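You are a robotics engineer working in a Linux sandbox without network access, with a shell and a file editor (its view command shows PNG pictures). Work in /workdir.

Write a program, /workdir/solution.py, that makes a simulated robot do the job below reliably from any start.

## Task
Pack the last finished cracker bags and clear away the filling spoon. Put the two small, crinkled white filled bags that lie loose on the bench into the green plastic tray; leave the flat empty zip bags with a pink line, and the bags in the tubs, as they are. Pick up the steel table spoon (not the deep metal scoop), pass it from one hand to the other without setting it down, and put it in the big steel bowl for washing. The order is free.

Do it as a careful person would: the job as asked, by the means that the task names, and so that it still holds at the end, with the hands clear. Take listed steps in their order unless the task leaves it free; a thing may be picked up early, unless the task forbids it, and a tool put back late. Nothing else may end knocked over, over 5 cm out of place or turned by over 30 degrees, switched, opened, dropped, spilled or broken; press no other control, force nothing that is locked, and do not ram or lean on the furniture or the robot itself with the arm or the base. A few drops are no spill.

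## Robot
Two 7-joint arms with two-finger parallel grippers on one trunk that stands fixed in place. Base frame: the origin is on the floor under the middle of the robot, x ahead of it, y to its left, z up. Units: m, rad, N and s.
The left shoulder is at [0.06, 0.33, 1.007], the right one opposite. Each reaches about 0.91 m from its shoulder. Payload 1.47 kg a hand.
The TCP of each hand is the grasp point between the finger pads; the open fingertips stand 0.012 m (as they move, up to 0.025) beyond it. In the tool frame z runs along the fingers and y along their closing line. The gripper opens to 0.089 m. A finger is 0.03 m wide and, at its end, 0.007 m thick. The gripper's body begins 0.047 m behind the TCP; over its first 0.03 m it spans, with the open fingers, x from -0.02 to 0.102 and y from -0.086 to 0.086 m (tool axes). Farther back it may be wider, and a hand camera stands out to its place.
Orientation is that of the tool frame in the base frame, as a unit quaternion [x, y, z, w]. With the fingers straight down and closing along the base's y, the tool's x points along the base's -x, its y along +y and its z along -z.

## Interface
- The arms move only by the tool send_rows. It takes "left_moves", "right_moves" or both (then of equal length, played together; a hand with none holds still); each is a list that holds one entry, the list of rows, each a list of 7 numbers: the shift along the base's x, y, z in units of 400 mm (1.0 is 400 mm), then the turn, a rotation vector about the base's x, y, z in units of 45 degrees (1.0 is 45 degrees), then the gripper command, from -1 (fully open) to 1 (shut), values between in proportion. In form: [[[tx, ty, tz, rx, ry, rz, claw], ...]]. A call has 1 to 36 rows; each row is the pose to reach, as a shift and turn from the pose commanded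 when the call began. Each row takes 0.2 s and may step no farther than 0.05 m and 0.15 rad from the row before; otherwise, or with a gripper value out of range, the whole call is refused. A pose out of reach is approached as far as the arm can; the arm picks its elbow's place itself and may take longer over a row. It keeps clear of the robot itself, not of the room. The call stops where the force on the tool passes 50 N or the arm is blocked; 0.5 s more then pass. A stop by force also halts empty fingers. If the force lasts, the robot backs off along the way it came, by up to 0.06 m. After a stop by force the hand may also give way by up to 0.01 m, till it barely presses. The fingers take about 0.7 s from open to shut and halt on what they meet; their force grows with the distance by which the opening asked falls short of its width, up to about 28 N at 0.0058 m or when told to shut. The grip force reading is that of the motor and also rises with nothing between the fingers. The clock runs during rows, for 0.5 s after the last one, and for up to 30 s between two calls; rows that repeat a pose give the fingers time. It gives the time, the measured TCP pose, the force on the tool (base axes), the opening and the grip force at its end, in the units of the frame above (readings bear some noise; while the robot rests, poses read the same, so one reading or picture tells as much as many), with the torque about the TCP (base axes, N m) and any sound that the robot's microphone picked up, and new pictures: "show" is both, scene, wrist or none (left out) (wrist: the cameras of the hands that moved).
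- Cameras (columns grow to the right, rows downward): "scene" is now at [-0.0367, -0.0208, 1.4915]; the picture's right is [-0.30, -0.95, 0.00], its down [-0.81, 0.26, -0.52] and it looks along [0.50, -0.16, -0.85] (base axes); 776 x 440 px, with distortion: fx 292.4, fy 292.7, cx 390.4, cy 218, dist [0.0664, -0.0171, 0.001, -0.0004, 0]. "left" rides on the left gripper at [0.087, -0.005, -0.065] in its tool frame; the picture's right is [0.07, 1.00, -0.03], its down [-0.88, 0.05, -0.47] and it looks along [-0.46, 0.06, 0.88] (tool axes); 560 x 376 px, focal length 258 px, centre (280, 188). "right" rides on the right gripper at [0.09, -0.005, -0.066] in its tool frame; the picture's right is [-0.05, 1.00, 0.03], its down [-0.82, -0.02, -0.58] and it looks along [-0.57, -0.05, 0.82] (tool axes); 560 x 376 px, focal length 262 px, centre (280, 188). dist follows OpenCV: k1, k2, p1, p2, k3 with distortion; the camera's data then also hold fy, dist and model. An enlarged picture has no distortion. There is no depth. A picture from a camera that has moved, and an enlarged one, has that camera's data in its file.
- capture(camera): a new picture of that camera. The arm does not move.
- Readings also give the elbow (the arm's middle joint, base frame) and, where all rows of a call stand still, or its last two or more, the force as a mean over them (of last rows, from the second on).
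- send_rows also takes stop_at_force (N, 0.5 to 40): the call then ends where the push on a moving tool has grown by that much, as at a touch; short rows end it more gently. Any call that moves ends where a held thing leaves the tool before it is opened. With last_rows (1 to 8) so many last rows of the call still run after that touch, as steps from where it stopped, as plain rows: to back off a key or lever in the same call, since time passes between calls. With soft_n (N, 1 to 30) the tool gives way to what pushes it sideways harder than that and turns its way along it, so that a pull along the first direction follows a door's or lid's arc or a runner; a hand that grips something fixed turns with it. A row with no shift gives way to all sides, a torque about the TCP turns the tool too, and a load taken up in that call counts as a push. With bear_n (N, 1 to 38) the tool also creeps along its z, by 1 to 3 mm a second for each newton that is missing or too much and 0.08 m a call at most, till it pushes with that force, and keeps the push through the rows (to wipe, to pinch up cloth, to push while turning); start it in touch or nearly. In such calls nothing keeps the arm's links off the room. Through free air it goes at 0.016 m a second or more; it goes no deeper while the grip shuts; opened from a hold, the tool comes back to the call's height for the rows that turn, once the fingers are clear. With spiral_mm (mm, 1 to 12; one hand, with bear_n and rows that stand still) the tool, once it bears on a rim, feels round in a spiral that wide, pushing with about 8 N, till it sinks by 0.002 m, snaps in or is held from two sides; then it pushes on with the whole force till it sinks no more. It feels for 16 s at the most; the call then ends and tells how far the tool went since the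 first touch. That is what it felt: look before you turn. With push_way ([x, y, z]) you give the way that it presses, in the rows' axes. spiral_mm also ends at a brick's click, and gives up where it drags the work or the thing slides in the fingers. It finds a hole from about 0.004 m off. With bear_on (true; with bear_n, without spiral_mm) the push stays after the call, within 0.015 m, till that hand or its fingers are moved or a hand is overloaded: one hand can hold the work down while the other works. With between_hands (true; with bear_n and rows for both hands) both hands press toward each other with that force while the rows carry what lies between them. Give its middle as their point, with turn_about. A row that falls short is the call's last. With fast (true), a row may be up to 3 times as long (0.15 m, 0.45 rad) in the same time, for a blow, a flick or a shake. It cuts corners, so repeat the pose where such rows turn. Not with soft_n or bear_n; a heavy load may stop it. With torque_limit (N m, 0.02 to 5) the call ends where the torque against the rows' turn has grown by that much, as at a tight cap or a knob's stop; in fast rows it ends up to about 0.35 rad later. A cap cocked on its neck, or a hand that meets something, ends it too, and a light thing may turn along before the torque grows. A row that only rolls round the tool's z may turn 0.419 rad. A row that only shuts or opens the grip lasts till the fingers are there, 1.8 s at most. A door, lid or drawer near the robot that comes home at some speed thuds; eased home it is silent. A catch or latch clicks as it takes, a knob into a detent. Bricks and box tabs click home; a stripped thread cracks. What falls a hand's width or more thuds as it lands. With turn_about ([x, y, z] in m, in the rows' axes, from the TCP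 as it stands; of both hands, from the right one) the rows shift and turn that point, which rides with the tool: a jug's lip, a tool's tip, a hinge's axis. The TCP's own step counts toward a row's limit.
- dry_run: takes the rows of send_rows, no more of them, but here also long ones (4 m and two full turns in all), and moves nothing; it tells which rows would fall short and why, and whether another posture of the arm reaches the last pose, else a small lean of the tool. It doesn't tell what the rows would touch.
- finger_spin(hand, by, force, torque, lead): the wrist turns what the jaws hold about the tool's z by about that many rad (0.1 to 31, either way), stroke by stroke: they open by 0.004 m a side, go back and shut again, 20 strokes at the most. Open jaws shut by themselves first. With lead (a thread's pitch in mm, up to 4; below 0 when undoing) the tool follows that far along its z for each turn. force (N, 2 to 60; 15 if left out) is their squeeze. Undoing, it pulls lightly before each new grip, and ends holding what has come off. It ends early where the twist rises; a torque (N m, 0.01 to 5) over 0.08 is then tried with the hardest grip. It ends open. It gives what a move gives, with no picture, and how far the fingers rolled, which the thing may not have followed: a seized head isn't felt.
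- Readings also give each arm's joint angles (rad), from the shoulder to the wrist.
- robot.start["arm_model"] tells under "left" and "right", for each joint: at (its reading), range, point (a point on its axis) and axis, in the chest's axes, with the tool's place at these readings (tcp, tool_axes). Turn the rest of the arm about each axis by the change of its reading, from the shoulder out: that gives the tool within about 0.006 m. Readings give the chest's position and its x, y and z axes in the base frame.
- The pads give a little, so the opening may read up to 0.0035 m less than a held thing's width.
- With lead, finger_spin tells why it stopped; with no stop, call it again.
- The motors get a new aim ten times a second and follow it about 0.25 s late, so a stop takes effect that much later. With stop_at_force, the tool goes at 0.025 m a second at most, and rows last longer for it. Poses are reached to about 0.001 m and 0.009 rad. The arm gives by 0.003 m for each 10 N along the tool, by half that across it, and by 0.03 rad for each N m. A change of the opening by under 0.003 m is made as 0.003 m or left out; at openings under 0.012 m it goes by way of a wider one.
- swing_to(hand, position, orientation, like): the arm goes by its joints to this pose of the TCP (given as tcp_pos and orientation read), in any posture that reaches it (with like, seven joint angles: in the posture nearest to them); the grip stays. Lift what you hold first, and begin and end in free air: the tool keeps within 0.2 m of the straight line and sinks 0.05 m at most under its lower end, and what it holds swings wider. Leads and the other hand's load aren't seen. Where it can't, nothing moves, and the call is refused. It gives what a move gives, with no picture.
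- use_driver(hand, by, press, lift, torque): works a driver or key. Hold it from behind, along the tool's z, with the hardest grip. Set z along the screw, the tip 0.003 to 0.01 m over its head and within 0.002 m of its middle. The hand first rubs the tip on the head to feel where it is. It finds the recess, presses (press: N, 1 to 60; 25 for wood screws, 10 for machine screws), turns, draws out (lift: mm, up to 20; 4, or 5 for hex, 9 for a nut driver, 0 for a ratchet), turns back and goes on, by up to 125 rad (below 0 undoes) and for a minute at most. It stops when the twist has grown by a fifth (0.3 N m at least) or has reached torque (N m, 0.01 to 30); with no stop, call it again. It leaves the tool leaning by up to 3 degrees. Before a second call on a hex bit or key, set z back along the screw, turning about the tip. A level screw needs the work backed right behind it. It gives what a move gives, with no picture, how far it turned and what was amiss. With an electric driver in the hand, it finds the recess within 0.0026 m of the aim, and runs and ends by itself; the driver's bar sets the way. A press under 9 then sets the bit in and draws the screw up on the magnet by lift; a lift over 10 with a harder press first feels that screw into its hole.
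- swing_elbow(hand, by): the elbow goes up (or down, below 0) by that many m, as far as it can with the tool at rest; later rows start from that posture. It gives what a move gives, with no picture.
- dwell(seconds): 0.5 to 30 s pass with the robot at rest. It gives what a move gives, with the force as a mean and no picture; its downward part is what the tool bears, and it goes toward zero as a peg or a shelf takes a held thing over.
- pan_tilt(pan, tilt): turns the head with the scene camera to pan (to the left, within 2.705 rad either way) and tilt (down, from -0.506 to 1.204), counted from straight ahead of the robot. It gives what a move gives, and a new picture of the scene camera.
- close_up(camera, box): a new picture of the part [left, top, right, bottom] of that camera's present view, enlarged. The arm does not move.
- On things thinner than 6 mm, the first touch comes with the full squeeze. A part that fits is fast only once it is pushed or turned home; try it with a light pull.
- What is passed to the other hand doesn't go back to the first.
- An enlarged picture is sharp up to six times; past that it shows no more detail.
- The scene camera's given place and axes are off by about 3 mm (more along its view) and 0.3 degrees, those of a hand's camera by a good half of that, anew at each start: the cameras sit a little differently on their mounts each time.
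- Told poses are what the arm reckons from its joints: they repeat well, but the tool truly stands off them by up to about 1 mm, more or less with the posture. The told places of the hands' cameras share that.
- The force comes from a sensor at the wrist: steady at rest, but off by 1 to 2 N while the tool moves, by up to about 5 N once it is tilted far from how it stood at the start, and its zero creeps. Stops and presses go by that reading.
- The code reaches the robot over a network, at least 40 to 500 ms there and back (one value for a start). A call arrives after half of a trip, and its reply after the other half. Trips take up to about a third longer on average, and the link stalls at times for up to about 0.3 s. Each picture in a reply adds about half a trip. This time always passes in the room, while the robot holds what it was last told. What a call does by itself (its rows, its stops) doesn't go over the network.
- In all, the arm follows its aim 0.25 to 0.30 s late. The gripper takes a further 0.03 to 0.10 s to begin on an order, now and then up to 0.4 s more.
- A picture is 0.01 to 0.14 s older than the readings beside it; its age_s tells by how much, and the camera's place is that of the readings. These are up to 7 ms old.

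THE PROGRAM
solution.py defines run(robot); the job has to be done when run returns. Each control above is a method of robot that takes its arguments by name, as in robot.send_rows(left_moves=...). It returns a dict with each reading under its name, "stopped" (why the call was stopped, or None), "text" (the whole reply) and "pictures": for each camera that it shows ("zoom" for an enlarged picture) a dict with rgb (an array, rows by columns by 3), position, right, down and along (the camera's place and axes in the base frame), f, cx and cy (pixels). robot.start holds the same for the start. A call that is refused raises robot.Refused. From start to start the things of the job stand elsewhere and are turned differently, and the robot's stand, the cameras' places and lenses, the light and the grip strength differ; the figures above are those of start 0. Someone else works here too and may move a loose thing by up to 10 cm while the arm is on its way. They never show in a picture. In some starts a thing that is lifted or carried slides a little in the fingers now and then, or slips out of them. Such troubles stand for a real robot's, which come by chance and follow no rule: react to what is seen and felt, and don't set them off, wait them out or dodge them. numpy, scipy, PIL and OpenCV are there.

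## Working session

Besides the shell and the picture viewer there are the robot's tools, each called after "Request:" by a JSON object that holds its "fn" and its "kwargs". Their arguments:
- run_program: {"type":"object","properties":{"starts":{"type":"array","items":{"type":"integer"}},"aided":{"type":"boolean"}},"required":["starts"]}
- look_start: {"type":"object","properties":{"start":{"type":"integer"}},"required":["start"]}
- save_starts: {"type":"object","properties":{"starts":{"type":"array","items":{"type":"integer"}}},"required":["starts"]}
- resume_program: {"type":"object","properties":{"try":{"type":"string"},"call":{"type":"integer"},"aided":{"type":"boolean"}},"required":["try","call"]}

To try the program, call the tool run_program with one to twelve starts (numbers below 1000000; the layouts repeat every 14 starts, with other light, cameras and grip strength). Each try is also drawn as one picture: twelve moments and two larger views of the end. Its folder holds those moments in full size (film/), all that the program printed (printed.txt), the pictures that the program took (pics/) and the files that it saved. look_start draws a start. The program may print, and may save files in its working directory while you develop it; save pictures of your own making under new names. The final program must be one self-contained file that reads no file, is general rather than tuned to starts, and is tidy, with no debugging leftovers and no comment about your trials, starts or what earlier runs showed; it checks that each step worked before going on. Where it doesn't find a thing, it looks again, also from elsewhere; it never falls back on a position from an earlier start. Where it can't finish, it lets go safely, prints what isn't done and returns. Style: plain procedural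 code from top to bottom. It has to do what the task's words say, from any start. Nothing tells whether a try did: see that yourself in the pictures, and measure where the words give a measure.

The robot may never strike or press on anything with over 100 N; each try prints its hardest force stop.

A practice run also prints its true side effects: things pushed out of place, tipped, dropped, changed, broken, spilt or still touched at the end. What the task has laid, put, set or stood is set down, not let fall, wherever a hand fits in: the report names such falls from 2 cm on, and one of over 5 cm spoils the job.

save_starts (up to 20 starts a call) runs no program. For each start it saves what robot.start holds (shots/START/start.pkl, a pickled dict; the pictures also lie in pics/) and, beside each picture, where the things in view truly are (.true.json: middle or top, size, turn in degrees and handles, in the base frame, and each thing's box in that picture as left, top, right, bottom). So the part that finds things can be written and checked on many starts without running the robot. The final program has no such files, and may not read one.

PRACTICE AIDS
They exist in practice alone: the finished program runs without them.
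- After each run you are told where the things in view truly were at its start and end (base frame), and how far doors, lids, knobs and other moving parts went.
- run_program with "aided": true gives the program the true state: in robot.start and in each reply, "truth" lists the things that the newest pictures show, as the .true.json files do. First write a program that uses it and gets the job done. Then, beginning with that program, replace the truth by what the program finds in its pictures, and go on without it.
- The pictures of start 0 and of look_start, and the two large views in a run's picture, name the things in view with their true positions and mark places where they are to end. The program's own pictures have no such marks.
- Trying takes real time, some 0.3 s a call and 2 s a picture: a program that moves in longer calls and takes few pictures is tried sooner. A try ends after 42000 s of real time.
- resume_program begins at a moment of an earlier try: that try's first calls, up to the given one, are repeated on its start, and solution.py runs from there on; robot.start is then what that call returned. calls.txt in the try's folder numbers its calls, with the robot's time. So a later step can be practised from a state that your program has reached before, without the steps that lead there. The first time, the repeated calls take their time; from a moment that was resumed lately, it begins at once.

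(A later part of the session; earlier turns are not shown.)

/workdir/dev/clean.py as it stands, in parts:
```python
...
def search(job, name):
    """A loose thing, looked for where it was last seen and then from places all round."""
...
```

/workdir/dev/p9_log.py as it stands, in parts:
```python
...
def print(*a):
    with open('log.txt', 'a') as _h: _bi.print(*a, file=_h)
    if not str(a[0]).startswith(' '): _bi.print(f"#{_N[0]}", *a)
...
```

```bash
cd /workdir/dev && sed -n 1,330p p4_job.py
```

```text
# ---------------------------------------------------------------- finding things

def map_room(job, views, centre, half):
    """Fill in the bowl, the tray and the tubs from some views, as far as they show them."""
    job["bowl"] = find_bowl(job, views, centre, half) or job["bowl"]
    if job["bowl"]:
        job["bench"] = job["bowl"]["place"][2]
    job["tray"] = find_tray(job, views, centre, half) or job["tray"]
    job["tubs"] = find_tubs(job, views, centre, half) or job["tubs"]


def overview(job, target, distance=0.45):
    """A picture from above by whichever hand gets there, or else by the head."""
    first = nearest_hand(job, target)
    for hand in (first, OTHER[first]):
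        try:
            park(job, OTHER[hand])
            return look_from_above(job, hand, target, distance)
        except Failed:
            continue
    return look_with_head(job, target)


def survey(job):
    """Find the bowl, the tray and the tubs, and first leads to the loose things."""
    views = [make_view(job, picture) for picture in job["now"]["pictures"].values()]
    pan = job["now"]["head pan, tilt"][0]
    for turn in (None, 0.0, 0.7, -0.7, 1.4, -1.4):
        if turn is not None:
            target = 0.65 * level(pan + turn) + job["bench"] * UP
            views += [look_with_head(job, target), overview(job, target, 0.5)]
        map_room(job, views, 0.45 * level(pan), 1.0)
        if job["bowl"] and job["tray"]:
            break
    else:
        raise Failed("the bowl or the tray is nowhere to be seen")
    close = [overview(job, job[name]["place"]) for name in ("tray", "bowl")]
    middle = (job["bowl"]["place"] + job["tray"]["place"]) / 2
    map_room(job, views + close, middle, 0.65)
    for name in ("bag", "spoon"):
        note_leads(job, name, [hit for view in views[:1] + close for hit in find_loose(job, name, view, middle, 0.55)])


def note_leads(job, name, hits):
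    """Put the places of new hits, best first, at the head of the places to look for a thing."""
    for hit in sorted(hits, key=lambda hit: hit["score"]):
        job["leads"][name] = [hit["place"]] + [lead for lead in job["leads"][name] if apart(lead, hit["place"]) > 0.05]


def put_lead_last(job, name):
    job["leads"][name].append(job["leads"][name].pop(0))


def search(job, name):
    """A loose thing, looked for where it was last seen and then from places all round."""
    leads, hits = job["leads"][name][:3] or [job["bowl"]["place"]], []
    around = sorted(leads[0] + 0.28 * level(np.arange(6) * np.pi / 3), key=np.linalg.norm)
    for target in at_height(leads + around, job["bench"]):
        hits += find_loose(job, name, overview(job, target, 0.42), target, 0.36, 0.5)
        if any(hit["score"] > 0.72 for hit in hits):
            break
    if not hits:
        raise Failed(f"no loose {name} is to be seen")
    note_leads(job, name, hits)
    return max(hits, key=lambda hit: hit["score"])


def relocate(job, hand, name, distance, view=None):
    """Find the bowl or the tray anew, in a given view or else from above; returns the view that showed it."""
    finder = {"bowl": find_bowl, "tray": find_tray}[name]
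    for extra in (0.0, 0.08, 0.2):
        view = view or look_from_above(job, hand, job[name]["place"], distance + extra)
        found = finder(job, [view], job[name]["place"], 0.36)
        if found:
            job[name] = found
            return view
        view = None
    raise Failed(f"the {name} is no longer to be seen")


# ---------------------------------------------------------------- picking up

def grasp_poses(job, hand, place, yaws, opening):
    """Tool poses that put the shut fingertips just over the bench at a place, with their costs."""
    yaw, twist, lean = every(yaws, np.radians([0, -7, 7, -14, 14]), np.radians([0, 15, 30, 40, -15]))
    turns = hand_down(yaw + twist, lean)
    heights = job["bench"] + 0.002 + 0.015 * np.abs(np.sin(lean))
    positions = at_height(place, 0.0) + heights[:, None] * UP - fingertip(0.03) * turns[:, :, 2]
    cost = strain(job, hand, positions, turns, opening=opening) + 3 * np.abs(twist) + np.abs(lean)
    return positions, turns, cost


def aim(job, hand, name, thing, grasps):
    """Hover over a thing, looking and correcting until it lies under the fingers; returns it and the grasp."""
    for looks in range(8):
        (position, turn), (positions, turns, cost) = pose_of(job, hand), grasps(job, hand, thing)
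        turned = angle_between(turns, turn)
        cost += 0.2 * (turned > 0.1) * (looks > 0)
        best = cost.argmin()
        over = looks > 0 and apart(position, positions[best]) < 0.025 and turned[best] < 0.3
        if over and np.isfinite(cost[best]) and np.linalg.norm(position - 0.06 * UP - positions[best]) < 0.006:
            return thing, positions[best], turns[best]
        travel(job, hand, positions + (0.06 if over else 0.14) * UP, turns, cost, f"to the {name}")
        expected = thing["place"]
        hits = find_loose(job, name, look(job, hand), expected, 0.22)
        if not hits:
            put_lead_last(job, name)
            raise Failed(f"the {name} is not where it seemed to be")
        thing = max(hits, key=lambda hit: hit["score"] - 4 * apart(hit["place"], expected))
        note_leads(job, name, [thing])
    raise Failed(f"the {name} does not keep still")


def lowest_fingertip(job, hand):
    position, turn = pose_of(job, hand)
    return position[2] + fingertip(opening_of(job, hand)) * turn[2, 2] - 0.013 * abs(turn[2, 0])


def set_bench(job, height):
    job["bench"], job["bench felt"] = height, True
    for thing in [job["bowl"], job["tray"]] + job["tubs"]:
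        thing["place"][2] = height


def descend_and_grip(job, hand, position, turn, opening):
    """Feel for the bench with the open fingers astride a thing, then close them at the grasp's height."""
    above_bench = position[2] - job["bench"]
    move_straight(job, hand, position + (0.025 if job["bench felt"] else 0.04) * UP, turn, step=0.012)
    if not touch(job, hand, -UP, 0.075, 3.0):
        raise Failed("the fingers found no bench under them")
    felt = lowest_fingertip(job, hand)
    if job["bench felt"] and felt > job["bench"] + 0.006:
        raise Failed("a finger came down on something")
    if not job["bench felt"] or felt < job["bench"]:
        set_bench(job, felt)
    move_straight(job, hand, at_height(position, felt + above_bench), turn, step=0.005)
    set_grip(job, hand, opening)
    job["clear spots"].append(at_height(position, felt))


def lift(job, hand, height):
    move_straight(job, hand, pose_of(job, hand)[0] + height * UP, step=0.012)


def release(job, hand, opening, height=0.1):
    set_grip(job, hand, opening)
    job["load"][hand] = NO_LOAD
    lift(job, hand, height)


# ---------------------------------------------------------------- the bags

def bag_grasps(job, hand, bag):
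    return grasp_poses(job, hand, bag["place"], [bag["yaw"], bag["yaw"] + np.pi], BAG_OPENING)


def bag_in_view(job, hand):
    """How much of the space between the fingers is white in the hand's camera."""
    view, (position, turn) = look(job, hand), pose_of(job, hand)
    x, y, z = every(np.linspace(-0.025, 0.03, 12), np.linspace(-0.01, 0.01, 5), [0.01])
    pixels = project(view, position + np.column_stack([x, y, z])[None] @ turn.T)
    return cv2.remap(view["white"], pixels, None, cv2.INTER_LINEAR).mean()


def pick_bag(job, hand, bag):
    set_grip(job, hand, BAG_OPENING)
    _, position, turn = aim(job, hand, "bag", bag, bag_grasps)
    descend_and_grip(job, hand, position, turn, BAG_GRIP)
    along, across = every([-0.032, 0, 0.032], [-0.014, 0.014])
    job["load"][hand] = np.column_stack([along, across, np.full((6, 2), [0.014, 0.016])])
    lift(job, hand, 0.08)
    if bag_in_view(job, hand) < 0.6:
        raise Failed("the bag did not come up with the fingers")
    job["bags lifted"] += 1


def white_in_tray(job, view):
    """The places on the tray's floor that something white covers, one for each 4 mm square."""
    grid = make_grid(job["tray"]["place"], 0.22, 0.004)
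    places = at_height(grid, job["bench"])
    white, tone, seen = flatten(view, grid, job["bench"] + TRAY_FLOOR + BAG_SEAM, "white", "tone", "seen")
    tone = cv2.medianBlur(tone.min(2), 3) * over_tray(job, places, 0.012)
    bright = (white * seen > 0.5) & (tone > tone.max() - 0.3)
    return places[cv2.morphologyEx(bright.astype(np.uint8), cv2.MORPH_OPEN, np.ones((5, 5))) > 0]


def count_packed(job, hand):
    set_grip(job, hand, FULL_OPENING)
    job["packed"] = white_in_tray(job, relocate(job, hand, "tray", 0.42))
    return round(len(job["packed"]) * 0.004 ** 2 / (0.9 * BAG_LENGTH * BAG_WIDTH))


def place_bag(job, hand):
    """Set the held bag down on a free part of the tray's floor."""
    packed = in_tray_frame(job["tray"], job["packed"])
    relocate(job, hand, "tray", 0.3)
    tray = job["tray"]
    along, across, yaw, lean = every(np.linspace(-0.09, 0.09, 7), [-0.048, 0.048],
                                     np.radians(np.arange(0, 360, 15)), np.radians([0, 12, 24, 36, 48]))
    turns = hand_down(tray["yaw"] + yaw, lean)
    local = np.column_stack([along, across, TRAY_FLOOR + 0.015 * np.sin(lean)])
    positions = tray["place"] + local @ spin(tray["yaw"]).T - fingertip(BAG_GRIP) * turns[:, :, 2]
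    cost = strain(job, hand, positions, turns, opening=BAG_RELEASE) + 2 * lean + 3 * np.abs(along) + np.abs(np.sin(yaw))
    if len(packed):
        cost += 60 * np.maximum(0.06 - apart(local[:, None], packed).min(1), 0)
    index = travel(job, hand, positions + 0.09 * UP, turns, cost, "to the tray", step=0.025)
    move_straight(job, hand, positions[index] + 0.025 * UP, step=0.012)
    touch(job, hand, -UP, 0.025, 3.0)
    release(job, hand, BAG_RELEASE)


def pack_bag(job):
    """Move one loose bag into the tray; returns whether both now lie in it."""
    bag = search(job, "bag")
    hand = nearest_hand(job, bag["place"], job["tray"]["place"])
    park(job, OTHER[hand])
    pick_bag(job, hand, bag)
    place_bag(job, hand)
    put_lead_last(job, "bag")
    return min(count_packed(job, hand), job["bags lifted"]) >= 2


# ---------------------------------------------------------------- the spoon

def spoon_grasps(job, hand, spoon):
    return grasp_poses(job, hand, spoon["place"] + NECK * level(spoon["yaw"]), [spoon["yaw"]], SPOON_OPENING)


def spoon_balls():
    """Rows of x, y, z, radius in the spoon's own frame: x toward its head, z up from where it lay."""
    along = np.linspace(-0.089, 0.083, 12)
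    radius = np.clip(np.interp(along, SPOON[:, 0], SPOON[:, 1]), 0.005, 0.011)
    return np.column_stack([along, 0 * along, np.interp(along, SPOON[:, 0], SPOON[:, 2]) - radius / 3, radius])


def hold_spoon(job, hand, grip):
    """Note the spoon as a hand's load; grip is the tool's pose in the spoon's frame."""
    balls = spoon_balls()
    job["load"][hand] = np.column_stack([(balls[:, :3] - grip[0]) @ grip[1], balls[:, 3]])


def check_spoon(job, hand, moment):
    if not 0.003 < opening_of(job, hand) < 0.025:
        job["load"][hand] = NO_LOAD
        raise Failed(f"the spoon is not in the {hand} hand {moment}")


def pick_spoon(job, hand, spoon):
    """Take the spoon by its neck; returns the tool's pose in the spoon's frame."""
    set_grip(job, hand, SPOON_OPENING)
    spoon, position, turn = aim(job, hand, "spoon", spoon, spoon_grasps)
    descend_and_grip(job, hand, position, turn, 0.0)
    position, turn = pose_of(job, hand)
    frame = spin(np.arctan2(turn[1, 0], turn[0, 0]))
    grip = (position - at_height(spoon["place"], job["bench"])) @ frame * [1, 0, 1], frame.T @ turn
    hold_spoon(job, hand, grip)
    lift(job, hand, 0.06)
    check_spoon(job, hand, "after lifting")
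    return grip


def handle_grips(leans, depth):
    """Tool poses on the spoon's handle, in the spoon's frame; they lean away from the head."""
    turns = hand_down(np.pi, -np.asarray(leans))
    point = np.array([HANDLE, 0, np.interp(HANDLE, SPOON[:, 0], SPOON[:, 2])])
    return point - depth * turns[..., 2], turns


def plan_handover(job, giver, grip):
    """Poses for passing the spoon, low over the cleared bench: both hands' poses, the taker's lean and costs."""
    taker = OTHER[giver]
    shoulders = np.array([job["arms"][hand]["shoulder"] for hand in (giver, taker)])
    places = make_grid(pose_of(job, giver)[0], 0.6, 0.04).reshape(-1, 2)
    reach = apart(places[:, None], shoulders)
    places = places[(reach.min(1) > 0.3) & (reach.max(1) < 0.8) & (places[:, 0] > 0.25)]
    detour = apart(places[:, None], np.array(job["clear spots"])).min(1)
    spot, height, yaw, pitch, lean = every(np.argsort(detour)[:40:2], [0.07, 0.13, 0.2],
                                           np.radians(np.arange(-60, 61, 20)), np.radians([-15, 0, 15]),
                                           np.radians([32, 45]))
    spot = spot.astype(int)
    origins = np.column_stack([places[spot], job["bench"] + height])
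    ways = shoulders[0] - shoulders[1]
    frames = spin(np.arctan2(ways[1], ways[0]) + yaw, pitch)
    offsets, turns = handle_grips(lean, HANDLE_DEPTH)
    giving = origins + frames @ grip[0], frames @ grip[1]
    taking = origins + (frames @ offsets[..., None])[..., 0], frames @ turns
    cost = 5 * detour[spot] + 4 * height + 0.5 * np.abs(pitch) + 1.5 * lean
    cost += strain(job, giver, *giving)
    fit = np.flatnonzero(np.isfinite(cost))
    joints, _ = posture(job["arms"][giver], giving[0][fit], giving[1][fit])
    other = arm_balls(job["arms"][giver], joints, hand_balls(0.008))
    cost[fit] += strain(job, taker, taking[0][fit], taking[1][fit], opening=HANDLE_OPENING, other=other)
    return giving, taking, lean, cost


def hand_over(job, giver, grip):
    """Pass the spoon to the other hand; returns that tool's pose in the spoon's frame."""
    taker = OTHER[giver]
    set_grip(job, taker, HANDLE_OPENING)
    giving, taking, leans, cost = plan_handover(job, giver, grip)
    index = travel(job, giver, *giving, cost, "to the meeting place", step=0.02)
    check_spoon(job, giver, "at the meeting place")
    position, turn = taking[0][index], taking[1][index]
    travel(job, taker, (position - 0.07 * turn[:, 2])[None], turn[None], [0.0], "to the spoon")
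    look(job, giver), look(job, taker)
    check_spoon(job, giver, "at the meeting place")
    move_straight(job, taker, position, step=0.008)
    set_grip(job, taker, 0.0)
    check_spoon(job, taker, "after closing on its handle")
    grip = handle_grips(leans[index], HANDLE_DEPTH)
    hold_spoon(job, taker, grip)
    set_grip(job, giver, SPOON_OPENING)
    job["load"][giver] = NO_LOAD
    position, turn = pose_of(job, giver)
    move_straight(job, giver, position - 0.07 * turn[:, 2], step=0.012)
    check_spoon(job, taker, "after the other hand let go")
    return grip


def bowl_poses(grip):
    """Tool poses that rest the spoon's head in a bowl at the origin, with the costs of their tilt and height."""
    balls = spoon_balls()
    yaw, pitch, roll, shift = every(np.radians(np.arange(0, 360, 20)), np.radians([15, 22, 29, 36, 43]),
                                    np.radians([0, -20, 20]), [-0.025, -0.015, -0.005, 0.005])
    frames = spin(yaw, pitch, roll)
    origins = shift[:, None] * level(yaw)
    centres = origins[:, None] + balls[:, :3] @ frames.transpose(0, 2, 1)
    floor = np.interp(np.linalg.norm(centres[..., :2], axis=2) + 0.7 * balls[:, 3], *BOWL_WALL.T)
    origins[:, 2] = (floor + 0.7 * balls[:, 3] - centres[..., 2]).max(1)
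    return origins + frames @ grip[0], frames @ grip[1], 30 * origins[:, 2] + np.abs(roll)
```

```bash
cd /workdir/dev && sed -n 331,700p p4_job.py; cat p9_log.py; cat edit.py
```

```text
def new_edges_in_bowl(job, before, after):
    """The area of the bowl's inside where a view shows edges that an earlier one from the same place doesn't."""
    place = job["bowl"]["place"]
    grid = make_grid(place, 0.09, 0.0015)
    (old, seen), (new, _) = (edge_field([view], grid, place[2] + 0.03, 0.06) for view in (before, after))
    gain = np.abs(new) - cv2.dilate(np.abs(old), np.ones((5, 5)))
    return np.count_nonzero((gain * seen > 0.3) & (apart(grid, place) < 0.075)) * 0.0015 ** 2


def lay_in_bowl(job, hand, grip):
    """Lower the spoon into the bowl until it rests there, and let go."""
    offsets, turns, pose_cost = bowl_poses(grip)
    for _ in range(5):
        place = job["bowl"]["place"]
        cost = pose_cost + strain(job, hand, place + offsets, turns, opening=SPOON_RELEASE, into_bowl=True)
        index = travel(job, hand, place + offsets + 0.15 * UP, turns, cost, "to the bowl", step=0.025)
        before = look(job, hand)
        check_spoon(job, hand, "over the bowl")
        in_view = job["bowl"]["held by"] or relocate(job, hand, "bowl", 0.38, before) is before
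        if in_view and apart(job["bowl"]["place"], place) < 0.015:
            break
    else:
        raise Failed("the bowl does not keep still")
    hover = pose_of(job, hand)[0]
    move_straight(job, hand, job["bowl"]["place"] + offsets[index] + 0.03 * UP, step=0.012)
    if not touch(job, hand, -UP, 0.09, 2.5):
        move_straight(job, hand, hover, step=0.012)
        raise Failed("the spoon did not meet the bowl's floor")
    set_grip(job, hand, SPOON_RELEASE)
    job["load"][hand] = NO_LOAD
    move_straight(job, hand, hover, turns[index], step=0.012)
    if new_edges_in_bowl(job, before, look(job, hand)) < 0.0002:
        raise Failed("the spoon is not to be seen in the bowl")


def rim_grips(azimuths, sides):
    """Tool poses on the rim of a bowl at the origin, the fingers along its wall and the camera to one side."""
    return at_height(RIM_GRIP[0] * level(azimuths), RIM_GRIP[1]), spin(azimuths, RIM_LEAN) @ hand_down(sides * np.pi / 2)


def pick_bowl(job, hand):
    """Grip the bowl's rim on the side of the hand's shoulder."""
    set_grip(job, hand, RIM_OPENING)
    relocate(job, hand, "bowl", 0.38)
    toward = job["arms"][hand]["shoulder"] - job["bowl"]["place"]
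    swings, sides = every(np.radians(np.arange(-45, 46, 15)), [-1, 1])
    offsets, turns = rim_grips(np.arctan2(toward[1], toward[0]) + swings, sides)
    positions = job["bowl"]["place"] + offsets
    cost = strain({**job, "bowl": None}, hand, positions, turns) + 0.3 * np.abs(swings)
    index = travel(job, hand, positions - 0.08 * turns[:, :, 2], turns, cost, "to the bowl's rim")
    if touch(job, hand, turns[index, :, 2], 0.08, 4.0):
        raise Failed("a finger came down on the bowl's rim")
    set_grip(job, hand, 0.0)
    job["bowl"]["held by"] = hand


def plan_bowl_trip(job, hand):
    """A route that brings the lifted bowl into the other hand's reach, and where the bowl then is."""
    place, (position, turn) = job["bowl"]["place"], pose_of(job, hand)
    radii, azimuths = every([0.045, 0.1], np.radians(np.arange(0, 360, 30)))
    wall = place + at_height(radii[:, None] * level(azimuths), radii) - position
    loaded = {**job, "load": {**job["load"], hand: np.insert(wall @ turn, 3, 0.04, axis=1)}}
    reach, bearing, yaw = every([0.66, 0.70], np.radians(np.arange(-70, 71, 4)), np.radians(np.arange(-120, 121, 15)))
    places = at_height(job["arms"][OTHER[hand]]["shoulder"] + reach[:, None] * level(bearing), place[2])
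    positions, turns = places + spin(yaw) @ (position - place), spin(yaw) @ turn
    in_the_way = reach - apart(positions, job["arms"][OTHER[hand]]["shoulder"])
    cost = strain(loaded, hand, positions, turns) + apart(places, place) + 0.1 * np.abs(yaw) + 2 * in_the_way
    for index in cheapest(cost, 12):
        route = plan_route(loaded, hand, positions[index], turns[index], heights=[0.0])
        if route:
            return route, places[index]
    raise Failed("there is no clear way to bring the bowl to the spoon")


def bring_bowl_and_lay_in(job, holder, grip):
    """Hold the bowl out to the hand with the spoon, which can't reach it, and put the bowl back afterwards."""
    hand = OTHER[holder]
    park(job, hand)
    pick_bowl(job, holder)
    home, (position, turn) = job["bowl"]["place"], pose_of(job, holder)
    away = min([home - tub["place"] for tub in job["tubs"]] or [position - home], key=np.linalg.norm)
    shift = at_height(0.12 * away / np.linalg.norm(away[:2]), 0.1)
    way_back = None
    try:
        lift(job, holder, 0.03)
        move_straight(job, holder, position + shift, turn, step=0.012)
        if opening_of(job, holder) < 0.002:
            raise Failed("the bowl did not come up with the fingers")
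        job["bowl"]["place"] = home + shift
        route, job["bowl"]["place"] = plan_bowl_trip(job, holder)
        way_back = route[0][::-1], route[1][::-1]
        follow(job, holder, route, step=0.014)
        lay_in_bowl(job, hand, grip)
    finally:
        park(job, hand)
        if way_back:
            first = np.linalg.norm(way_back[0] - pose_of(job, holder)[0], axis=1).argmin()
            follow(job, holder, [poses[first:] for poses in way_back], step=0.014)
        move_straight(job, holder, position + 0.03 * UP, turn, step=0.012)
        touch(job, holder, -UP, 0.032, 8.0)
        set_grip(job, holder, RIM_OPENING)
        move_straight(job, holder, position - 0.08 * turn[:, 2], step=0.012)
        job["bowl"] = {"place": home, "held by": None}


def clear_spoon(job):
    """Pick the spoon up, pass it on, if possible to the hand nearer the bowl, and lay it in."""
    spoon = search(job, "spoon")
    giver = OTHER[nearest_hand(job, job["bowl"]["place"])]
    if apart(spoon["place"], job["arms"][giver]["shoulder"]) > 0.75:
        giver = OTHER[giver]
    taker = OTHER[giver]
    park(job, taker)
    grip = hand_over(job, giver, pick_spoon(job, giver, spoon))
    park(job, giver)
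    if apart(job["bowl"]["place"], job["arms"][taker]["shoulder"]) < 0.82:
        lay_in_bowl(job, taker, grip)
    else:
        bring_bowl_and_lay_in(job, giver, grip)
    return True


# ---------------------------------------------------------------- the whole job

def put_back(job, hand):
    """Set what a hand holds down where the last thing was picked up."""
    position, turn = pose_of(job, hand)
    turns = spin(np.radians(np.arange(0, 360, 20))) @ turn
    balls = np.vstack([hand_balls(opening_of(job, hand)), job["load"][hand]])
    depth = (balls[:, 3] - balls[:, :3] @ turn[2]).max()
    positions = job["clear spots"][-1] - turns @ job["load"][hand][:, :3].mean(0) * [1, 1, 0] + (depth + 0.04) * UP
    cost = strain(job, hand, positions, turns) + 0.3 * angle_between(turns, turn)
    travel(job, hand, positions, turns, cost, "to set its load down", step=0.02)
    touch(job, hand, -UP, 0.05, 2.5)
    release(job, hand, min(opening_of(job, hand) + 0.03, FULL_OPENING))


def recover(job):
    """Leave both hands empty and off the bench."""
    for hand in HANDS:
        if opening_of(job, hand) < 0.003 or (opening_of(job, hand) > 0.03 and len(job["load"][hand])
                                             and bag_in_view(job, hand) < 0.1):
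            job["load"][hand] = NO_LOAD
            set_grip(job, hand, SPOON_OPENING)
        position = pose_of(job, hand)[0]
        if position[2] < job["bench"] + 0.09:
            slide(job, hand, position + 0.06 * UP, step=0.012)
    for hand in HANDS:
        if len(job["load"][hand]):
            put_back(job, hand)


def keep_trying(job, step, attempts):
    for _ in range(attempts):
        try:
            if step(job):
                return True
        except Failed as trouble:
            print(f"Trying again: {trouble}.")
            recover(job)
    return False


def new_job(robot):
    start = robot.start
    job = {"robot": robot, "now": dict(start), "arms": {hand: read_arm(start, hand) for hand in HANDS},
           "claw": dict.fromkeys(HANDS, -1.0), "load": dict.fromkeys(HANDS, NO_LOAD), "cameras": {},
           "head": start["pictures"]["scene"]["position"], "bench": BENCH_GUESS, "bench felt": False,
           "bowl": None, "tray": None, "tubs": [], "leads": {"bag": [], "spoon": []}, "clear spots": [],
           "packed": np.zeros((0, 3)), "bags lifted": 0}
    for hand in HANDS:
        (position, turn), picture = pose_of(job, hand), start["pictures"][hand]
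        job["cameras"][hand] = (picture["position"] - position) @ turn, picture["along"] @ turn
    return job


def run(robot):
    job = new_job(robot)
    survey(job)
    if not keep_trying(job, pack_bag, 5):
        print("Not done: the two bags are not both in the tray.")
    if not keep_trying(job, clear_spoon, 3):
        print("Not done: the spoon is not in the bowl.")
    for hand in HANDS:
        park(job, hand)


# ======== development logging (not part of the final program)
import time as _time, traceback as _tb, sys as _sys
_N = [0]
import builtins as _bi
def print(*a):
    with open('log.txt', 'a') as _h: _bi.print(*a, file=_h)
    if not str(a[0]).startswith(' '): _bi.print(f"#{_N[0]}", *a)
def _f(x, n=3): return np.round(np.asarray(x, float), n).tolist()
_TRUTH = {}
def _truth(reply):
    for t in reply.get("truth") or []:
        if t['name'] not in ('fresh cracker bag', 'spoon', 'green tray', 'mixing bowl', 'steel mixing bowl') or t['name'] == 'steel mixing bowl' and not t.get('tilt'): continue
        s = f"{t['name']} {t.get('centre', t.get('top'))} yaw {t.get('yaw')} tilt {t.get('tilt')}"
        if s not in _TRUTH:
            _TRUTH[s] = 1; print("        TRUTH", s)
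_command = command
def command(job, name, **arguments):
    _before = dict(job['now'])
    try: reply = _command(job, name, **arguments)
    except Exception as e: print('REFUSED', name, str(e)[:300]); raise
    _N[0] += 1
    who = "<".join(fr.name for fr in _tb.extract_stack()[-2:-9:-1] if fr.name not in ('wrapped', 'play', 'slide', 'follow', 'run', '<module>', '<listcomp>', 'keep_trying'))[:60]
    hands = [h for h in HANDS if h + "_moves" in arguments]
    s = f"  #{_N[0]} t={job['now']['time']:.1f} {name} {arguments.get('camera', '')} [{who}]"
    if name == 'swing_to': h = arguments['hand']; s += f" {h} like {_f(arguments['like'], 1)} elbow {_before[h + '_elbow'][2]} -> {job['now'][h + '_elbow'][2]} tcp moved {_f(np.subtract(job['now'][h + '_tcp_pos'], _before[h + '_tcp_pos']), 4)} q {_f(_before[h + '_joint angles'], 1)} -> {_f(joints_of(job, h), 1)} dt {job['now']['time'] - _before['time']:.1f}"
    for h in hands:
        n = job['now']; s += f" {h[0].upper()} rows {len(arguments[h + '_moves'][0])} p{_f(n[h + '_tcp_pos'], 4)} w{n[h + '_width']} g{n[h + '_grasp_force']} F{n[h + '_contact_force']} q7 {n[h + '_joint angles'][6]} room {joint_room(job['arms'][h], joints_of(job, h)):.2f} gap {clearance(job, h, joints_of(job, h)[None], into_bowl=True)[0]:.3f}"
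    if reply.get("stopped"): s += " STOP " + reply["stopped"][:160]
    for k in reply:
        if 'sound' in k or 'heard' in k: s += f" {k}={reply[k]}"
    print(s); _truth(reply)
    return reply
def _wrap(name, show):
    fn = globals()[name]
    def wrapped(*a, **k):
        t0 = _time.process_time(); r = fn(*a, **k)
        print(f"      {name} ({_time.process_time() - t0:.1f}s):", show(r, a)); return r
    globals()[name] = wrapped
_hits = lambda r, a: [(_f(h['place'][:2]), round(float(np.degrees(h['yaw']))), round(h['score'], 2)) for h in r]
_thing = lambda r, a: r and {k: (_f(v) if v is not None and not isinstance(v, str) else v) for k, v in r.items()}
_wrap('find_loose', lambda r, a: (a[1], _hits(r, a))); _wrap('new_edges_in_bowl', lambda r, a: round(r, 5)); _wrap('find_bowl', _thing); _wrap('find_tray', _thing)
_wrap('find_tubs', lambda r, a: [_thing(t, a) for t in r]); _wrap('set_bench', lambda r, a: round(a[1], 4))
_wrap('bag_in_view', lambda r, a: round(float(r), 2)); _wrap('lowest_fingertip', lambda r, a: round(r, 4)); _wrap('count_packed', lambda r, a: (r, len(a[0]['packed'])))
_wrap('plan_handover', lambda r, a: (int(np.isfinite(r[-1]).sum()), round(r[-1].min(), 2)))
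_run = run
def run(robot):
    _truth(robot.start); t0 = _time.process_time()
    try: _run(robot)
    except Exception as e: print(' ' + _tb.format_exc()); print('CRASH', repr(e)[:200])
    print("cpu", round(_time.process_time() - t0, 1))
import pickle as _pk, copy as _copy
_make_view = make_view
def make_view(job, picture):
    state = {k: _copy.deepcopy(v) for k, v in job.items() if k not in ('robot', 'now')}
    state['now'] = {k: v for k, v in job['now'].items() if k not in ('pictures', 'arm_model')}
    who = [fr.name for fr in _tb.extract_stack()[-2:-9:-1]]
    cam = 'scene' if picture['rgb'].shape[1] > 700 else min(HANDS, key=lambda h: np.linalg.norm(pose_of(job, h)[0] - picture['position']))
    _pk.dump({'job': state, 'picture': picture, 'who': who, 'cam': cam}, open(f"v{_N[0]:03d}_{cam}.pkl", 'wb'))
    return _make_view(job, picture)
def sub(fn,a,b):
    s=open(fn).read(); assert a in s,(fn,a); open(fn,'w').write(s.replace(a,b))
def between(fn,a,b,new):
    s=open(fn).read(); i=s.index(a); j=s.index(b,i) if b else len(s); open(fn,'w').write(s[:i]+new+s[j:])
```

```bash
cd /workdir/dev && cat seg.py; for s in 7 9; do echo == $s; grep -n "pick_spoon\|hand_over\|lay_in_bowl\|TRUTH spoon" ../runs/010_start$s/log.txt | sed -n '/descend_and_grip/,$p' | cut -c1-210 | head -48; done
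```

```text
import sys,re
run=None
for a in sys.argv[1:]:
    if '_' in a: run=a; print('=====',a); continue
    lo,hi=map(int,a.split('-')); n=0
    for l in open(f'/workdir/runs/{run}/log.txt'):
        m=re.match(r'\s+#(\d+) ',l)
        if m: n=int(m.group(1))
        if lo<=n<=hi:
            l=re.sub(r'\[([a-z_]+)(<[a-z_]+)?[a-z_<]*\]',r'[\1\2]',l.strip()).replace('send_rows  ','').replace('move_straight<','ms<').replace(', ',',')
            l=re.sub(r' q7 \S+ room \S+','',l); l=re.sub(r'STOP stopped in (row \d+) \(\w+ hand\): the',r'STOP \1',l)
            print(l[:175])
== 7
129:  #73 t=207.0 send_rows  [move_straight<descend_and_grip<pick_spoon<clear_spoon] R rows 3 p[0.4509, 0.0064, 0.7637] w0.0404 g0.1 F[0.4, 0.0, 0.3] q7 1.134 room 1.09 gap 0.053
130:  #74 t=210.0 send_rows  [touch<descend_and_grip<pick_spoon<clear_spoon] R rows 26 p[0.451, 0.0066, 0.736] w0.0404 g0.1 F[0.3, -0.1, 1.0] q7 1.133 room 1.10 gap 0.027 STOP stopped in row 11 (right hand): th
133:  #75 t=210.9 send_rows  [move_straight<descend_and_grip<pick_spoon<clear_spoon] R rows 1 p[0.4509, 0.0072, 0.7384] w0.0404 g0.0 F[0.2, 0.1, 0.5] q7 1.117 room 1.11 gap 0.028
134:  #76 t=212.5 send_rows  [set_grip<descend_and_grip<pick_spoon<clear_spoon] R rows 2 p[0.4507, 0.007, 0.7388] w0.0076 g27.6 F[0.1, 0.0, 0.4] q7 1.119 room 1.10 gap 0.028
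135:        TRUTH spoon [0.444, 0.009, 0.72] yaw -23.0 tilt 4
136:  #77 t=214.4 send_rows  [move_straight<lift<pick_spoon<clear_spoon] R rows 6 p[0.4506, 0.007, 0.7985] w0.0076 g27.6 F[0.3, 0.3, -0.3] q7 1.121 room 1.11 gap 0.089
137:        TRUTH spoon [0.442, 0.01, 0.769] yaw -25.0 tilt 31
138:  #78 t=215.9 send_rows  [set_grip<hand_over<clear_spoon] L rows 2 p[0.355, 0.5363, 1.1271] w0.0448 g0.1 F[0.0, 0.0, 0.0] q7 -0.096 room 1.21 gap 0.120
139:        TRUTH spoon [0.442, 0.01, 0.77] yaw -25.0 tilt 31
141:  #79 t=221.0 send_rows  [travel<hand_over<clear_spoon] R rows 19 p[0.4479, -0.0002, 0.8089] w0.0076 g28.1 F[0.2, 0.1, -0.2] q7 2.536 room 0.52 gap 0.098
142:        TRUTH spoon [0.451, 0.008, 0.779] yaw -111.0 tilt 31
143:  #80 t=225.6 send_rows  [travel<hand_over<clear_spoon] L rows 17 p[0.4821, 0.0936, 0.8512] w0.0448 g0.1 F[0.2, -0.7, 0.3] q7 1.15 room 1.00 gap 0.023
144:  #81 t=227.1 swing_to  [untwist<travel<hand_over<clear_spoon] left like [0.2, 0.2, 0.1, 2.1, 0.7, 0.9, 1.0] elbow 1.2752 -> 1.2778 tcp moved [0.0, 0.0004, 0.0002] q [-0.3, 0.3, 0.6, 2.2, 0.5, 0.8, 1.2] -> 
145:  #82 t=227.1 capture right [look<hand_over<clear_spoon]
146:  #83 t=227.1 capture left [look<hand_over<clear_spoon]
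147:  #84 t=230.5 send_rows  [move_straight<hand_over<clear_spoon] L rows 9 p[0.4688, 0.0587, 0.7911] w0.0448 g0.1 F[0.1, -0.5, 0.5] q7 0.981 room 1.00 gap 0.012
148:  #85 t=232.0 send_rows  [set_grip<hand_over<clear_spoon] L rows 2 p[0.4692, 0.0586, 0.7915] w0.0112 g28.1 F[1.0, -0.9, 0.5] q7 0.981 room 1.00 gap -0.004
149:        TRUTH spoon [0.451, 0.008, 0.779] yaw -110.0 tilt 31
150:  #86 t=233.6 send_rows  [set_grip<hand_over<clear_spoon] R rows 2 p[0.4487, -0.0008, 0.8085] w0.0396 g0.1 F[0.1, 0.2, 0.2] q7 2.531 room 0.52 gap -0.020
151:  #87 t=235.5 send_rows  [move_straight<hand_over<clear_spoon] R rows 6 p[0.4484, -0.001, 0.8787] w0.0396 g0.0 F[0.1, 0.2, 0.2] q7 2.569 room 0.49 gap 0.059
154:  #90 t=247.2 send_rows  [travel<lay_in_bowl<clear_spoon] L rows 19 p[0.6435, 0.3467, 0.9463] w0.0108 g28.3 F[0.2, -0.2, -0.3] q7 1.527 room 1.53 gap 0.070
155:        TRUTH spoon [0.652, 0.305, 0.914] yaw -79.0 tilt 55
156:  #91 t=247.2 capture left [look<lay_in_bowl<clear_spoon]
157:        TRUTH spoon [0.651, 0.305, 0.914] yaw -79.0 tilt 55
159:  #92 t=250.5 send_rows  [move_straight<lay_in_bowl<clear_spoon] L rows 10 p[0.6426, 0.3492, 0.827] w0.0108 g27.5 F[-0.2, -0.1, -0.1] q7 1.443 room 1.42 gap 0.036
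160:        TRUTH spoon [0.651, 0.308, 0.795] yaw -79.0 tilt 55
161:  #93 t=251.8 send_rows  [touch<lay_in_bowl<clear_spoon] L rows 31 p[0.6425, 0.3492, 0.8235] w0.0108 g27.4 F[-0.1, -0.2, -0.2] q7 1.442 room 1.42 gap 0.036 STOP stopped in row 3 (left hand): the force on th
162:        TRUTH spoon [0.65, 0.307, 0.791] yaw -79.0 tilt 55
163:  #94 t=253.3 send_rows  [set_grip<lay_in_bowl<clear_spoon] L rows 2 p[0.6426, 0.3492, 0.8236] w0.0296 g0.1 F[-0.1, -0.1, 0.1] q7 1.442 room 1.42 gap 0.034
164:        TRUTH spoon [0.648, 0.311, 0.759] yaw -77.0 tilt 33
165:  #95 t=256.3 send_rows  [move_straight<lay_in_bowl<clear_spoon] L rows 11 p[0.6433, 0.3472, 0.9465] w0.0296 g0.2 F[-0.2, -0.2, 0.1] q7 1.525 room 1.53 gap 0.101
166:  #96 t=256.3 capture left [look<lay_in_bowl<clear_spoon]
== 9
148:  #81 t=206.2 send_rows  [move_straight<descend_and_grip<pick_spoon<clear_spoon] R rows 3 p[0.4049, -0.1979, 0.7637] w0.04 g0.0 F[0.1, -0.3, 0.1] q7 0.559 room 0.54 gap 0.054
149:        TRUTH spoon [0.339, -0.183, 0.72] yaw -14.0 tilt 0
150:  #82 t=209.2 send_rows  [touch<descend_and_grip<pick_spoon<clear_spoon] R rows 26 p[0.4048, -0.1976, 0.7374] w0.0405 g0.4 F[0.3, -0.3, 1.1] q7 0.497 room 0.55 gap 0.028 STOP stopped in row 11 (right hand):
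151:        TRUTH spoon [0.334, -0.195, 0.723] yaw -6.0 tilt 49
153:  #83 t=210.2 send_rows  [move_straight<descend_and_grip<pick_spoon<clear_spoon] R rows 1 p[0.4047, -0.1973, 0.7403] w0.04 g0.2 F[0.0, -0.3, 0.2] q7 0.487 room 0.54 gap 0.031
154:        TRUTH spoon [0.335, -0.192, 0.722] yaw -6.0 tilt 32
155:  #84 t=211.9 send_rows  [set_grip<descend_and_grip<pick_spoon<clear_spoon] R rows 2 p[0.408, -0.1994, 0.7465] w0.0084 g27.7 F[-0.1, -6.3, 15.8] q7 0.517 room 0.55 gap 0.036
156:        TRUTH spoon [0.336, -0.193, 0.733] yaw -8.0 tilt 73
157:  #85 t=214.0 send_rows  [move_straight<lift<pick_spoon<clear_spoon] R rows 6 p[0.4046, -0.1976, 0.8] w0.008 g27.7 F[0.2, -0.2, -0.5] q7 0.623 room 0.54 gap 0.090
158:        TRUTH spoon [0.333, -0.191, 0.786] yaw -8.0 tilt 75
159:  #86 t=215.6 send_rows  [set_grip<hand_over<clear_spoon] L rows 2 p[0.3544, 0.5368, 1.1266] w0.0448 g0.0 F[-0.2, -0.3, -0.4] q7 -0.089 room 1.20 gap 0.120
161:  #87 t=221.2 send_rows  [travel<hand_over<clear_spoon] R rows 21 p[0.401, -0.208, 0.8164] w0.008 g28.3 F[0.1, 0.1, -0.4] q7 2.292 room 0.54 gap 0.107
162:        TRUTH spoon [0.414, -0.137, 0.803] yaw -103.0 tilt 75
163:  #88 t=227.0 send_rows  [travel<hand_over<clear_spoon] L rows 24 p[0.436, -0.1117, 0.8507] w0.0448 g0.1 F[0.4, 0.5, -1.1] q7 1.639 room 1.17 gap 0.026
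164:  #89 t=228.7 swing_to  [untwist<travel<hand_over<clear_spoon] left like [0.6, 0.4, 0.1, 1.9, 0.7, 0.7, 1.4] elbow 1.2419 -> 1.2551 tcp moved [0.0005, -0.0001, 0.0007] q [0.1, 0.5, 0.7, 2.0, 0.3, 0.6, 1.6] 
165:  #90 t=228.7 capture right [look<hand_over<clear_spoon]
166:  #91 t=228.7 capture left [look<hand_over<clear_spoon]
167:  #92 t=232.4 send_rows  [move_straight<hand_over<clear_spoon] L rows 9 p[0.4233, -0.1462, 0.7904] w0.0448 g0.1 F[0.1, 0.3, -1.1] q7 1.354 room 1.26 gap 0.012
168:  #93 t=234.2 send_rows  [set_grip<hand_over<clear_spoon] L rows 2 p[0.4168, -0.1445, 0.788] w0.0032 g24.4 F[-8.6, 6.3, 0.7] q7 1.34 room 1.25 gap -0.009
169:        TRUTH spoon [0.422, -0.141, 0.802] yaw -106.0 tilt 77
170:  #94 t=237.2 send_rows  [set_grip<hand_over<clear_spoon] R rows 2 p[0.411, -0.2123, 0.8193] w0.04 g0.1 F[0.3, -0.2, 0.1] q7 2.321 room 0.55 gap -0.011
171:        TRUTH spoon [0.429, -0.141, 0.806] yaw -102.0 tilt 90
172:  #95 t=239.3 send_rows  [move_straight<hand_over<clear_spoon] R rows 6 p[0.3994, -0.2076, 0.8875] w0.04 g0.0 F[0.2, -0.3, -0.2] q7 2.328 room 0.61 gap 0.067
173:        TRUTH spoon [0.428, -0.141, 0.806] yaw -101.0 tilt 90
176:        TRUTH spoon [0.447, -0.143, 0.72] yaw -92.0 tilt 17
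187:  #105 t=266.1 send_rows  [set_grip<pick_spoon<clear_spoon] R rows 2 p[0.082, -0.158, 1.0144] w0.04 g0.1 F[0.3, -0.4, -0.3] q7 2.34 room 0.69 gap 0.037
188:  #106 t=270.4 send_rows  [travel<aim<pick_spoon<clear_spoon] R rows 12 p[0.4452, -0.1482, 0.879] w0.04 g0.1 F[0.4, -0.2, 0.2] q7 2.039 room 0.81 gap 0.140
189:  #107 t=270.4 capture right [look<aim<pick_spoon<clear_spoon]
191:  #108 t=274.4 send_rows  [travel<aim<pick_spoon<clear_spoon] R rows 3 p[0.4474, -0.1514, 0.7976] w0.04 g0.0 F[0.5, -0.4, -0.1] q7 2.009 room 0.76 gap 0.088
192:  #109 t=274.4 capture right [look<aim<pick_spoon<clear_spoon]
194:  #110 t=277.6 send_rows  [move_straight<descend_and_grip<pick_spoon<clear_spoon] R rows 3 p[0.4453, -0.1535, 0.7637] w0.04 g0.0 F[0.3, -0.1, 0.1] q7 1.981 room 0.74 gap 0.054
195:  #111 t=280.8 send_rows  [touch<descend_and_grip<pick_spoon<clear_spoon] R rows 26 p[0.4453, -0.1536, 0.7351] w0.04 g0.1 F[0.1, -0.3, 0.7] q7 1.958 room 0.74 gap 0.025 STOP stopped in row 12 (right hand): 
198:  #112 t=281.8 send_rows  [move_straight<descend_and_grip<pick_spoon<clear_spoon] R rows 1 p[0.446, -0.1531, 0.7374] w0.04 g0.1 F[0.2, -0.1, -0.2] q7 1.967 room 0.75 gap 0.028
199:  #113 t=283.4 send_rows  [set_grip<descend_and_grip<pick_spoon<clear_spoon] R rows 2 p[0.4459, -0.1531, 0.7374] w0.0071 g27.7 F[0.1, -0.3, -0.1] q7 1.967 room 0.75 gap 0.028
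200:        TRUTH spoon [0.448, -0.143, 0.72] yaw -92.0 tilt 14
201:  #114 t=285.4 send_rows  [move_straight<lift<pick_spoon<clear_spoon] R rows 6 p[0.4457, -0.1533, 0.7981] w0.0071 g27.6 F[0.3, -0.3, -0.6] q7 2.016 room 0.75 gap 0.088
202:        TRUTH spoon [0.448, -0.143, 0.781] yaw -92.0 tilt 14
203:  #115 t=286.9 send_rows  [set_grip<hand_over<clear_spoon] L rows 2 p[0.3543, 0.5362, 1.1264] w0.0448 g0.2 F[0.0, -0.2, -0.4] q7 0.438 room 1.20 gap 0.119
204:        TRUTH spoon [0.448, -0.143, 0.78] yaw -92.0 tilt 14
206:  #116 t=291.0 send_rows  [travel<hand_over<clear_spoon] R rows 14 p[0.4533, -0.1567, 0.808] w0.0071 g27.5 F[0.2, -0.1, -0.5] q7 0.923 room 0.77 gap 0.098
207:        TRUTH spoon [0.445, -0.151, 0.79] yaw -28.0 tilt 14
208:  #117 t=296.6 send_rows  [travel<hand_over<clear_spoon] L rows 21 p[0.3651, -0.1075, 0.8494] w0.0448 g0.2 F[-0.7, -0.5, -1.2] q7 2.775 room 0.28 gap 0.042
209:  #118 t=296.6 capture right [look<hand_over<clear_spoon]
210:  #119 t=296.6 capture left [look<hand_over<clear_spoon]
211:        TRUTH spoon [0.445, -0.151, 0.79] yaw -28.0 tilt 15
212:  #120 t=300.3 send_rows  [move_straight<hand_over<clear_spoon] L rows 9 p[0.3984, -0.1253, 0.7913] w0.0448 g0.0 F[-0.7, -1.0, -1.0] q7 2.642 room 0.41 gap 0.012
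213:  #121 t=302.0 send_rows  [set_grip<hand_over<clear_spoon] L rows 2 p[0.3985, -0.1249, 0.7915] w0.0116 g28.1 F[-0.3, -0.4, -0.9] q7 2.641 room 0.41 gap -0.003
214:  #122 t=303.6 send_rows  [set_grip<hand_over<clear_spoon] R rows 2 p[0.453, -0.157, 0.8077] w0.04 g0.1 F[0.2, -0.1, 0.0] q7 0.925 room 0.77 gap -0.021
```

```bash
cd /workdir/dev && ls ../runs | tr '\n' ' '; cat > tilts.py <<'E'
import sys,re,glob
for d in sorted(glob.glob('/workdir/runs/'+sys.argv[1])):
    try: L=open(d+'/log.txt').read().splitlines()
    except: continue
    out=[];ph=None;last=None
    for l in L:
        m=re.match(r'\s+#(\d+) .*?\[([a-z_<]+)',l)
        if m:
            w=m.group(2); ph=None
            for k,n in (('set_grip<descend_and_grip<pick_spoon','close'),('lift<pick_spoon','lift'),('travel<hand_over','trav'),('set_grip<hand_over','grip'),('move_straight<hand_over','ms'),('travel<lay_in','tobowl'),('touch<lay_in','touch'),('set_grip<lay_in','rel')):
                if k in w: ph=n
        m=re.search(r'TRUTH spoon \[.*, ([\d.]+)\] yaw \S+ tilt (\d+)',l)
        if m and ph and (m.group(2)!=last or ph in('touch','rel','close')): out.append(f"{ph}:{m.group(2)}"+(f"@{m.group(1)}" if ph in('touch','rel','lift') else '')); last=m.group(2)
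    if out: print(d.split('/')[-1],' '.join(out))
E
python tilts.py '0*'
```

```text
003_start0 004_start0 005_start10 006_start0 007_start0 008_start1 008_start13 008_start2 008_start3 008_start6 008_start8 009_start10 009_start11 009_start12 009_start4 009_start5 009_start7 009_start8 009_start9 010_start10 010_start11 010_start12 010_start4 010_start5 010_start7 010_start8 010_start9 008_start1 close:1 grip:2 tobowl:23 touch:20@0.777
008_start13 close:10 tobowl:24 touch:25@0.773
008_start2 close:7 tobowl:25 touch:24@0.775
008_start3 close:15 tobowl:31 touch:30@0.788
008_start6 close:1 tobowl:25 touch:24@0.772
010_start10 close:11 ms:12 tobowl:35 tobowl:93
010_start11 close:2 tobowl:29 touch:11@0.901 rel:12@0.9
010_start12 close:13 trav:12 trav:13 tobowl:26 touch:30@0.773 rel:24@0.762
010_start4 close:3 trav:4 close:11 tobowl:14 close:5 tobowl:24 touch:22@0.782 rel:23@0.771
010_start5 close:2 lift:1@0.784 trav:2 trav:1 tobowl:23 tobowl:22 touch:21@0.777 rel:26@0.764
010_start7 close:4 lift:31@0.769 tobowl:55 touch:55@0.791 rel:33@0.759
010_start8 close:18 trav:19 grip:20 grip:90 ms:91 close:17 ms:18 tobowl:30 touch:94@0.787 rel:35@0.775
010_start9 close:73 lift:75@0.786 grip:77 grip:90 close:14 tobowl:27 tobowl:26 touch:26@0.774 rel:22@0.762
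```

```bash
cd /workdir/dev && cat vw.py; python vw.py 010_start7 82 83 010_start9 90 91 118 119
```

```text
import sys,glob,pickle,numpy as np,cv2
from PIL import Image
exec(open('/workdir/dev/clean.py').read())
def loadv(f):
    d=pickle.load(open(f,'rb')); job=d['job']; return job,make_view(job,d['picture']),d
def fn(spec):
    r,n=spec.split(':'); return glob.glob(f'/workdir/runs/{r}/v{int(n):03d}_*.pkl')[0]
if __name__=='__main__':
    out=[]; plain='-p' in sys.argv; run=None
    for a in sys.argv[1:]:
        if a=='-p': continue
        if not a.isdigit(): run=a; continue
        job,v,d=loadv(fn(f'{run}:{a}'))
        im=v['rgb'] if plain else np.hstack([v['rgb'],(np.dstack([v['pink'],v['green'],v['white']])*255*(0.3+0.7*v['seen'][...,None])).astype(np.uint8)])
        im=cv2.resize(im,(560 if plain else 840,376 if plain else 282),interpolation=cv2.INTER_AREA).copy(); cv2.putText(im,f'{run}:{a}',(4,14),0,0.45,(255,255,0)); out.append(im)
    c=3 if plain else 2
    while len(out)%c: out.append(out[0]*0)
    Image.fromarray(np.vstack([np.hstack(out[i:i+c]) for i in range(0,len(out),c)])).save('/tmp/m.png')
```

```bash
cd /workdir/dev && python vw.py -p 010_start7 82 83 91 010_start9 90 91 118 119 $(ls ../runs/010_start9 | grep -o 'v1[2-9][0-9]' | head -1 | tr -d v)
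```

```text
(no output)
```

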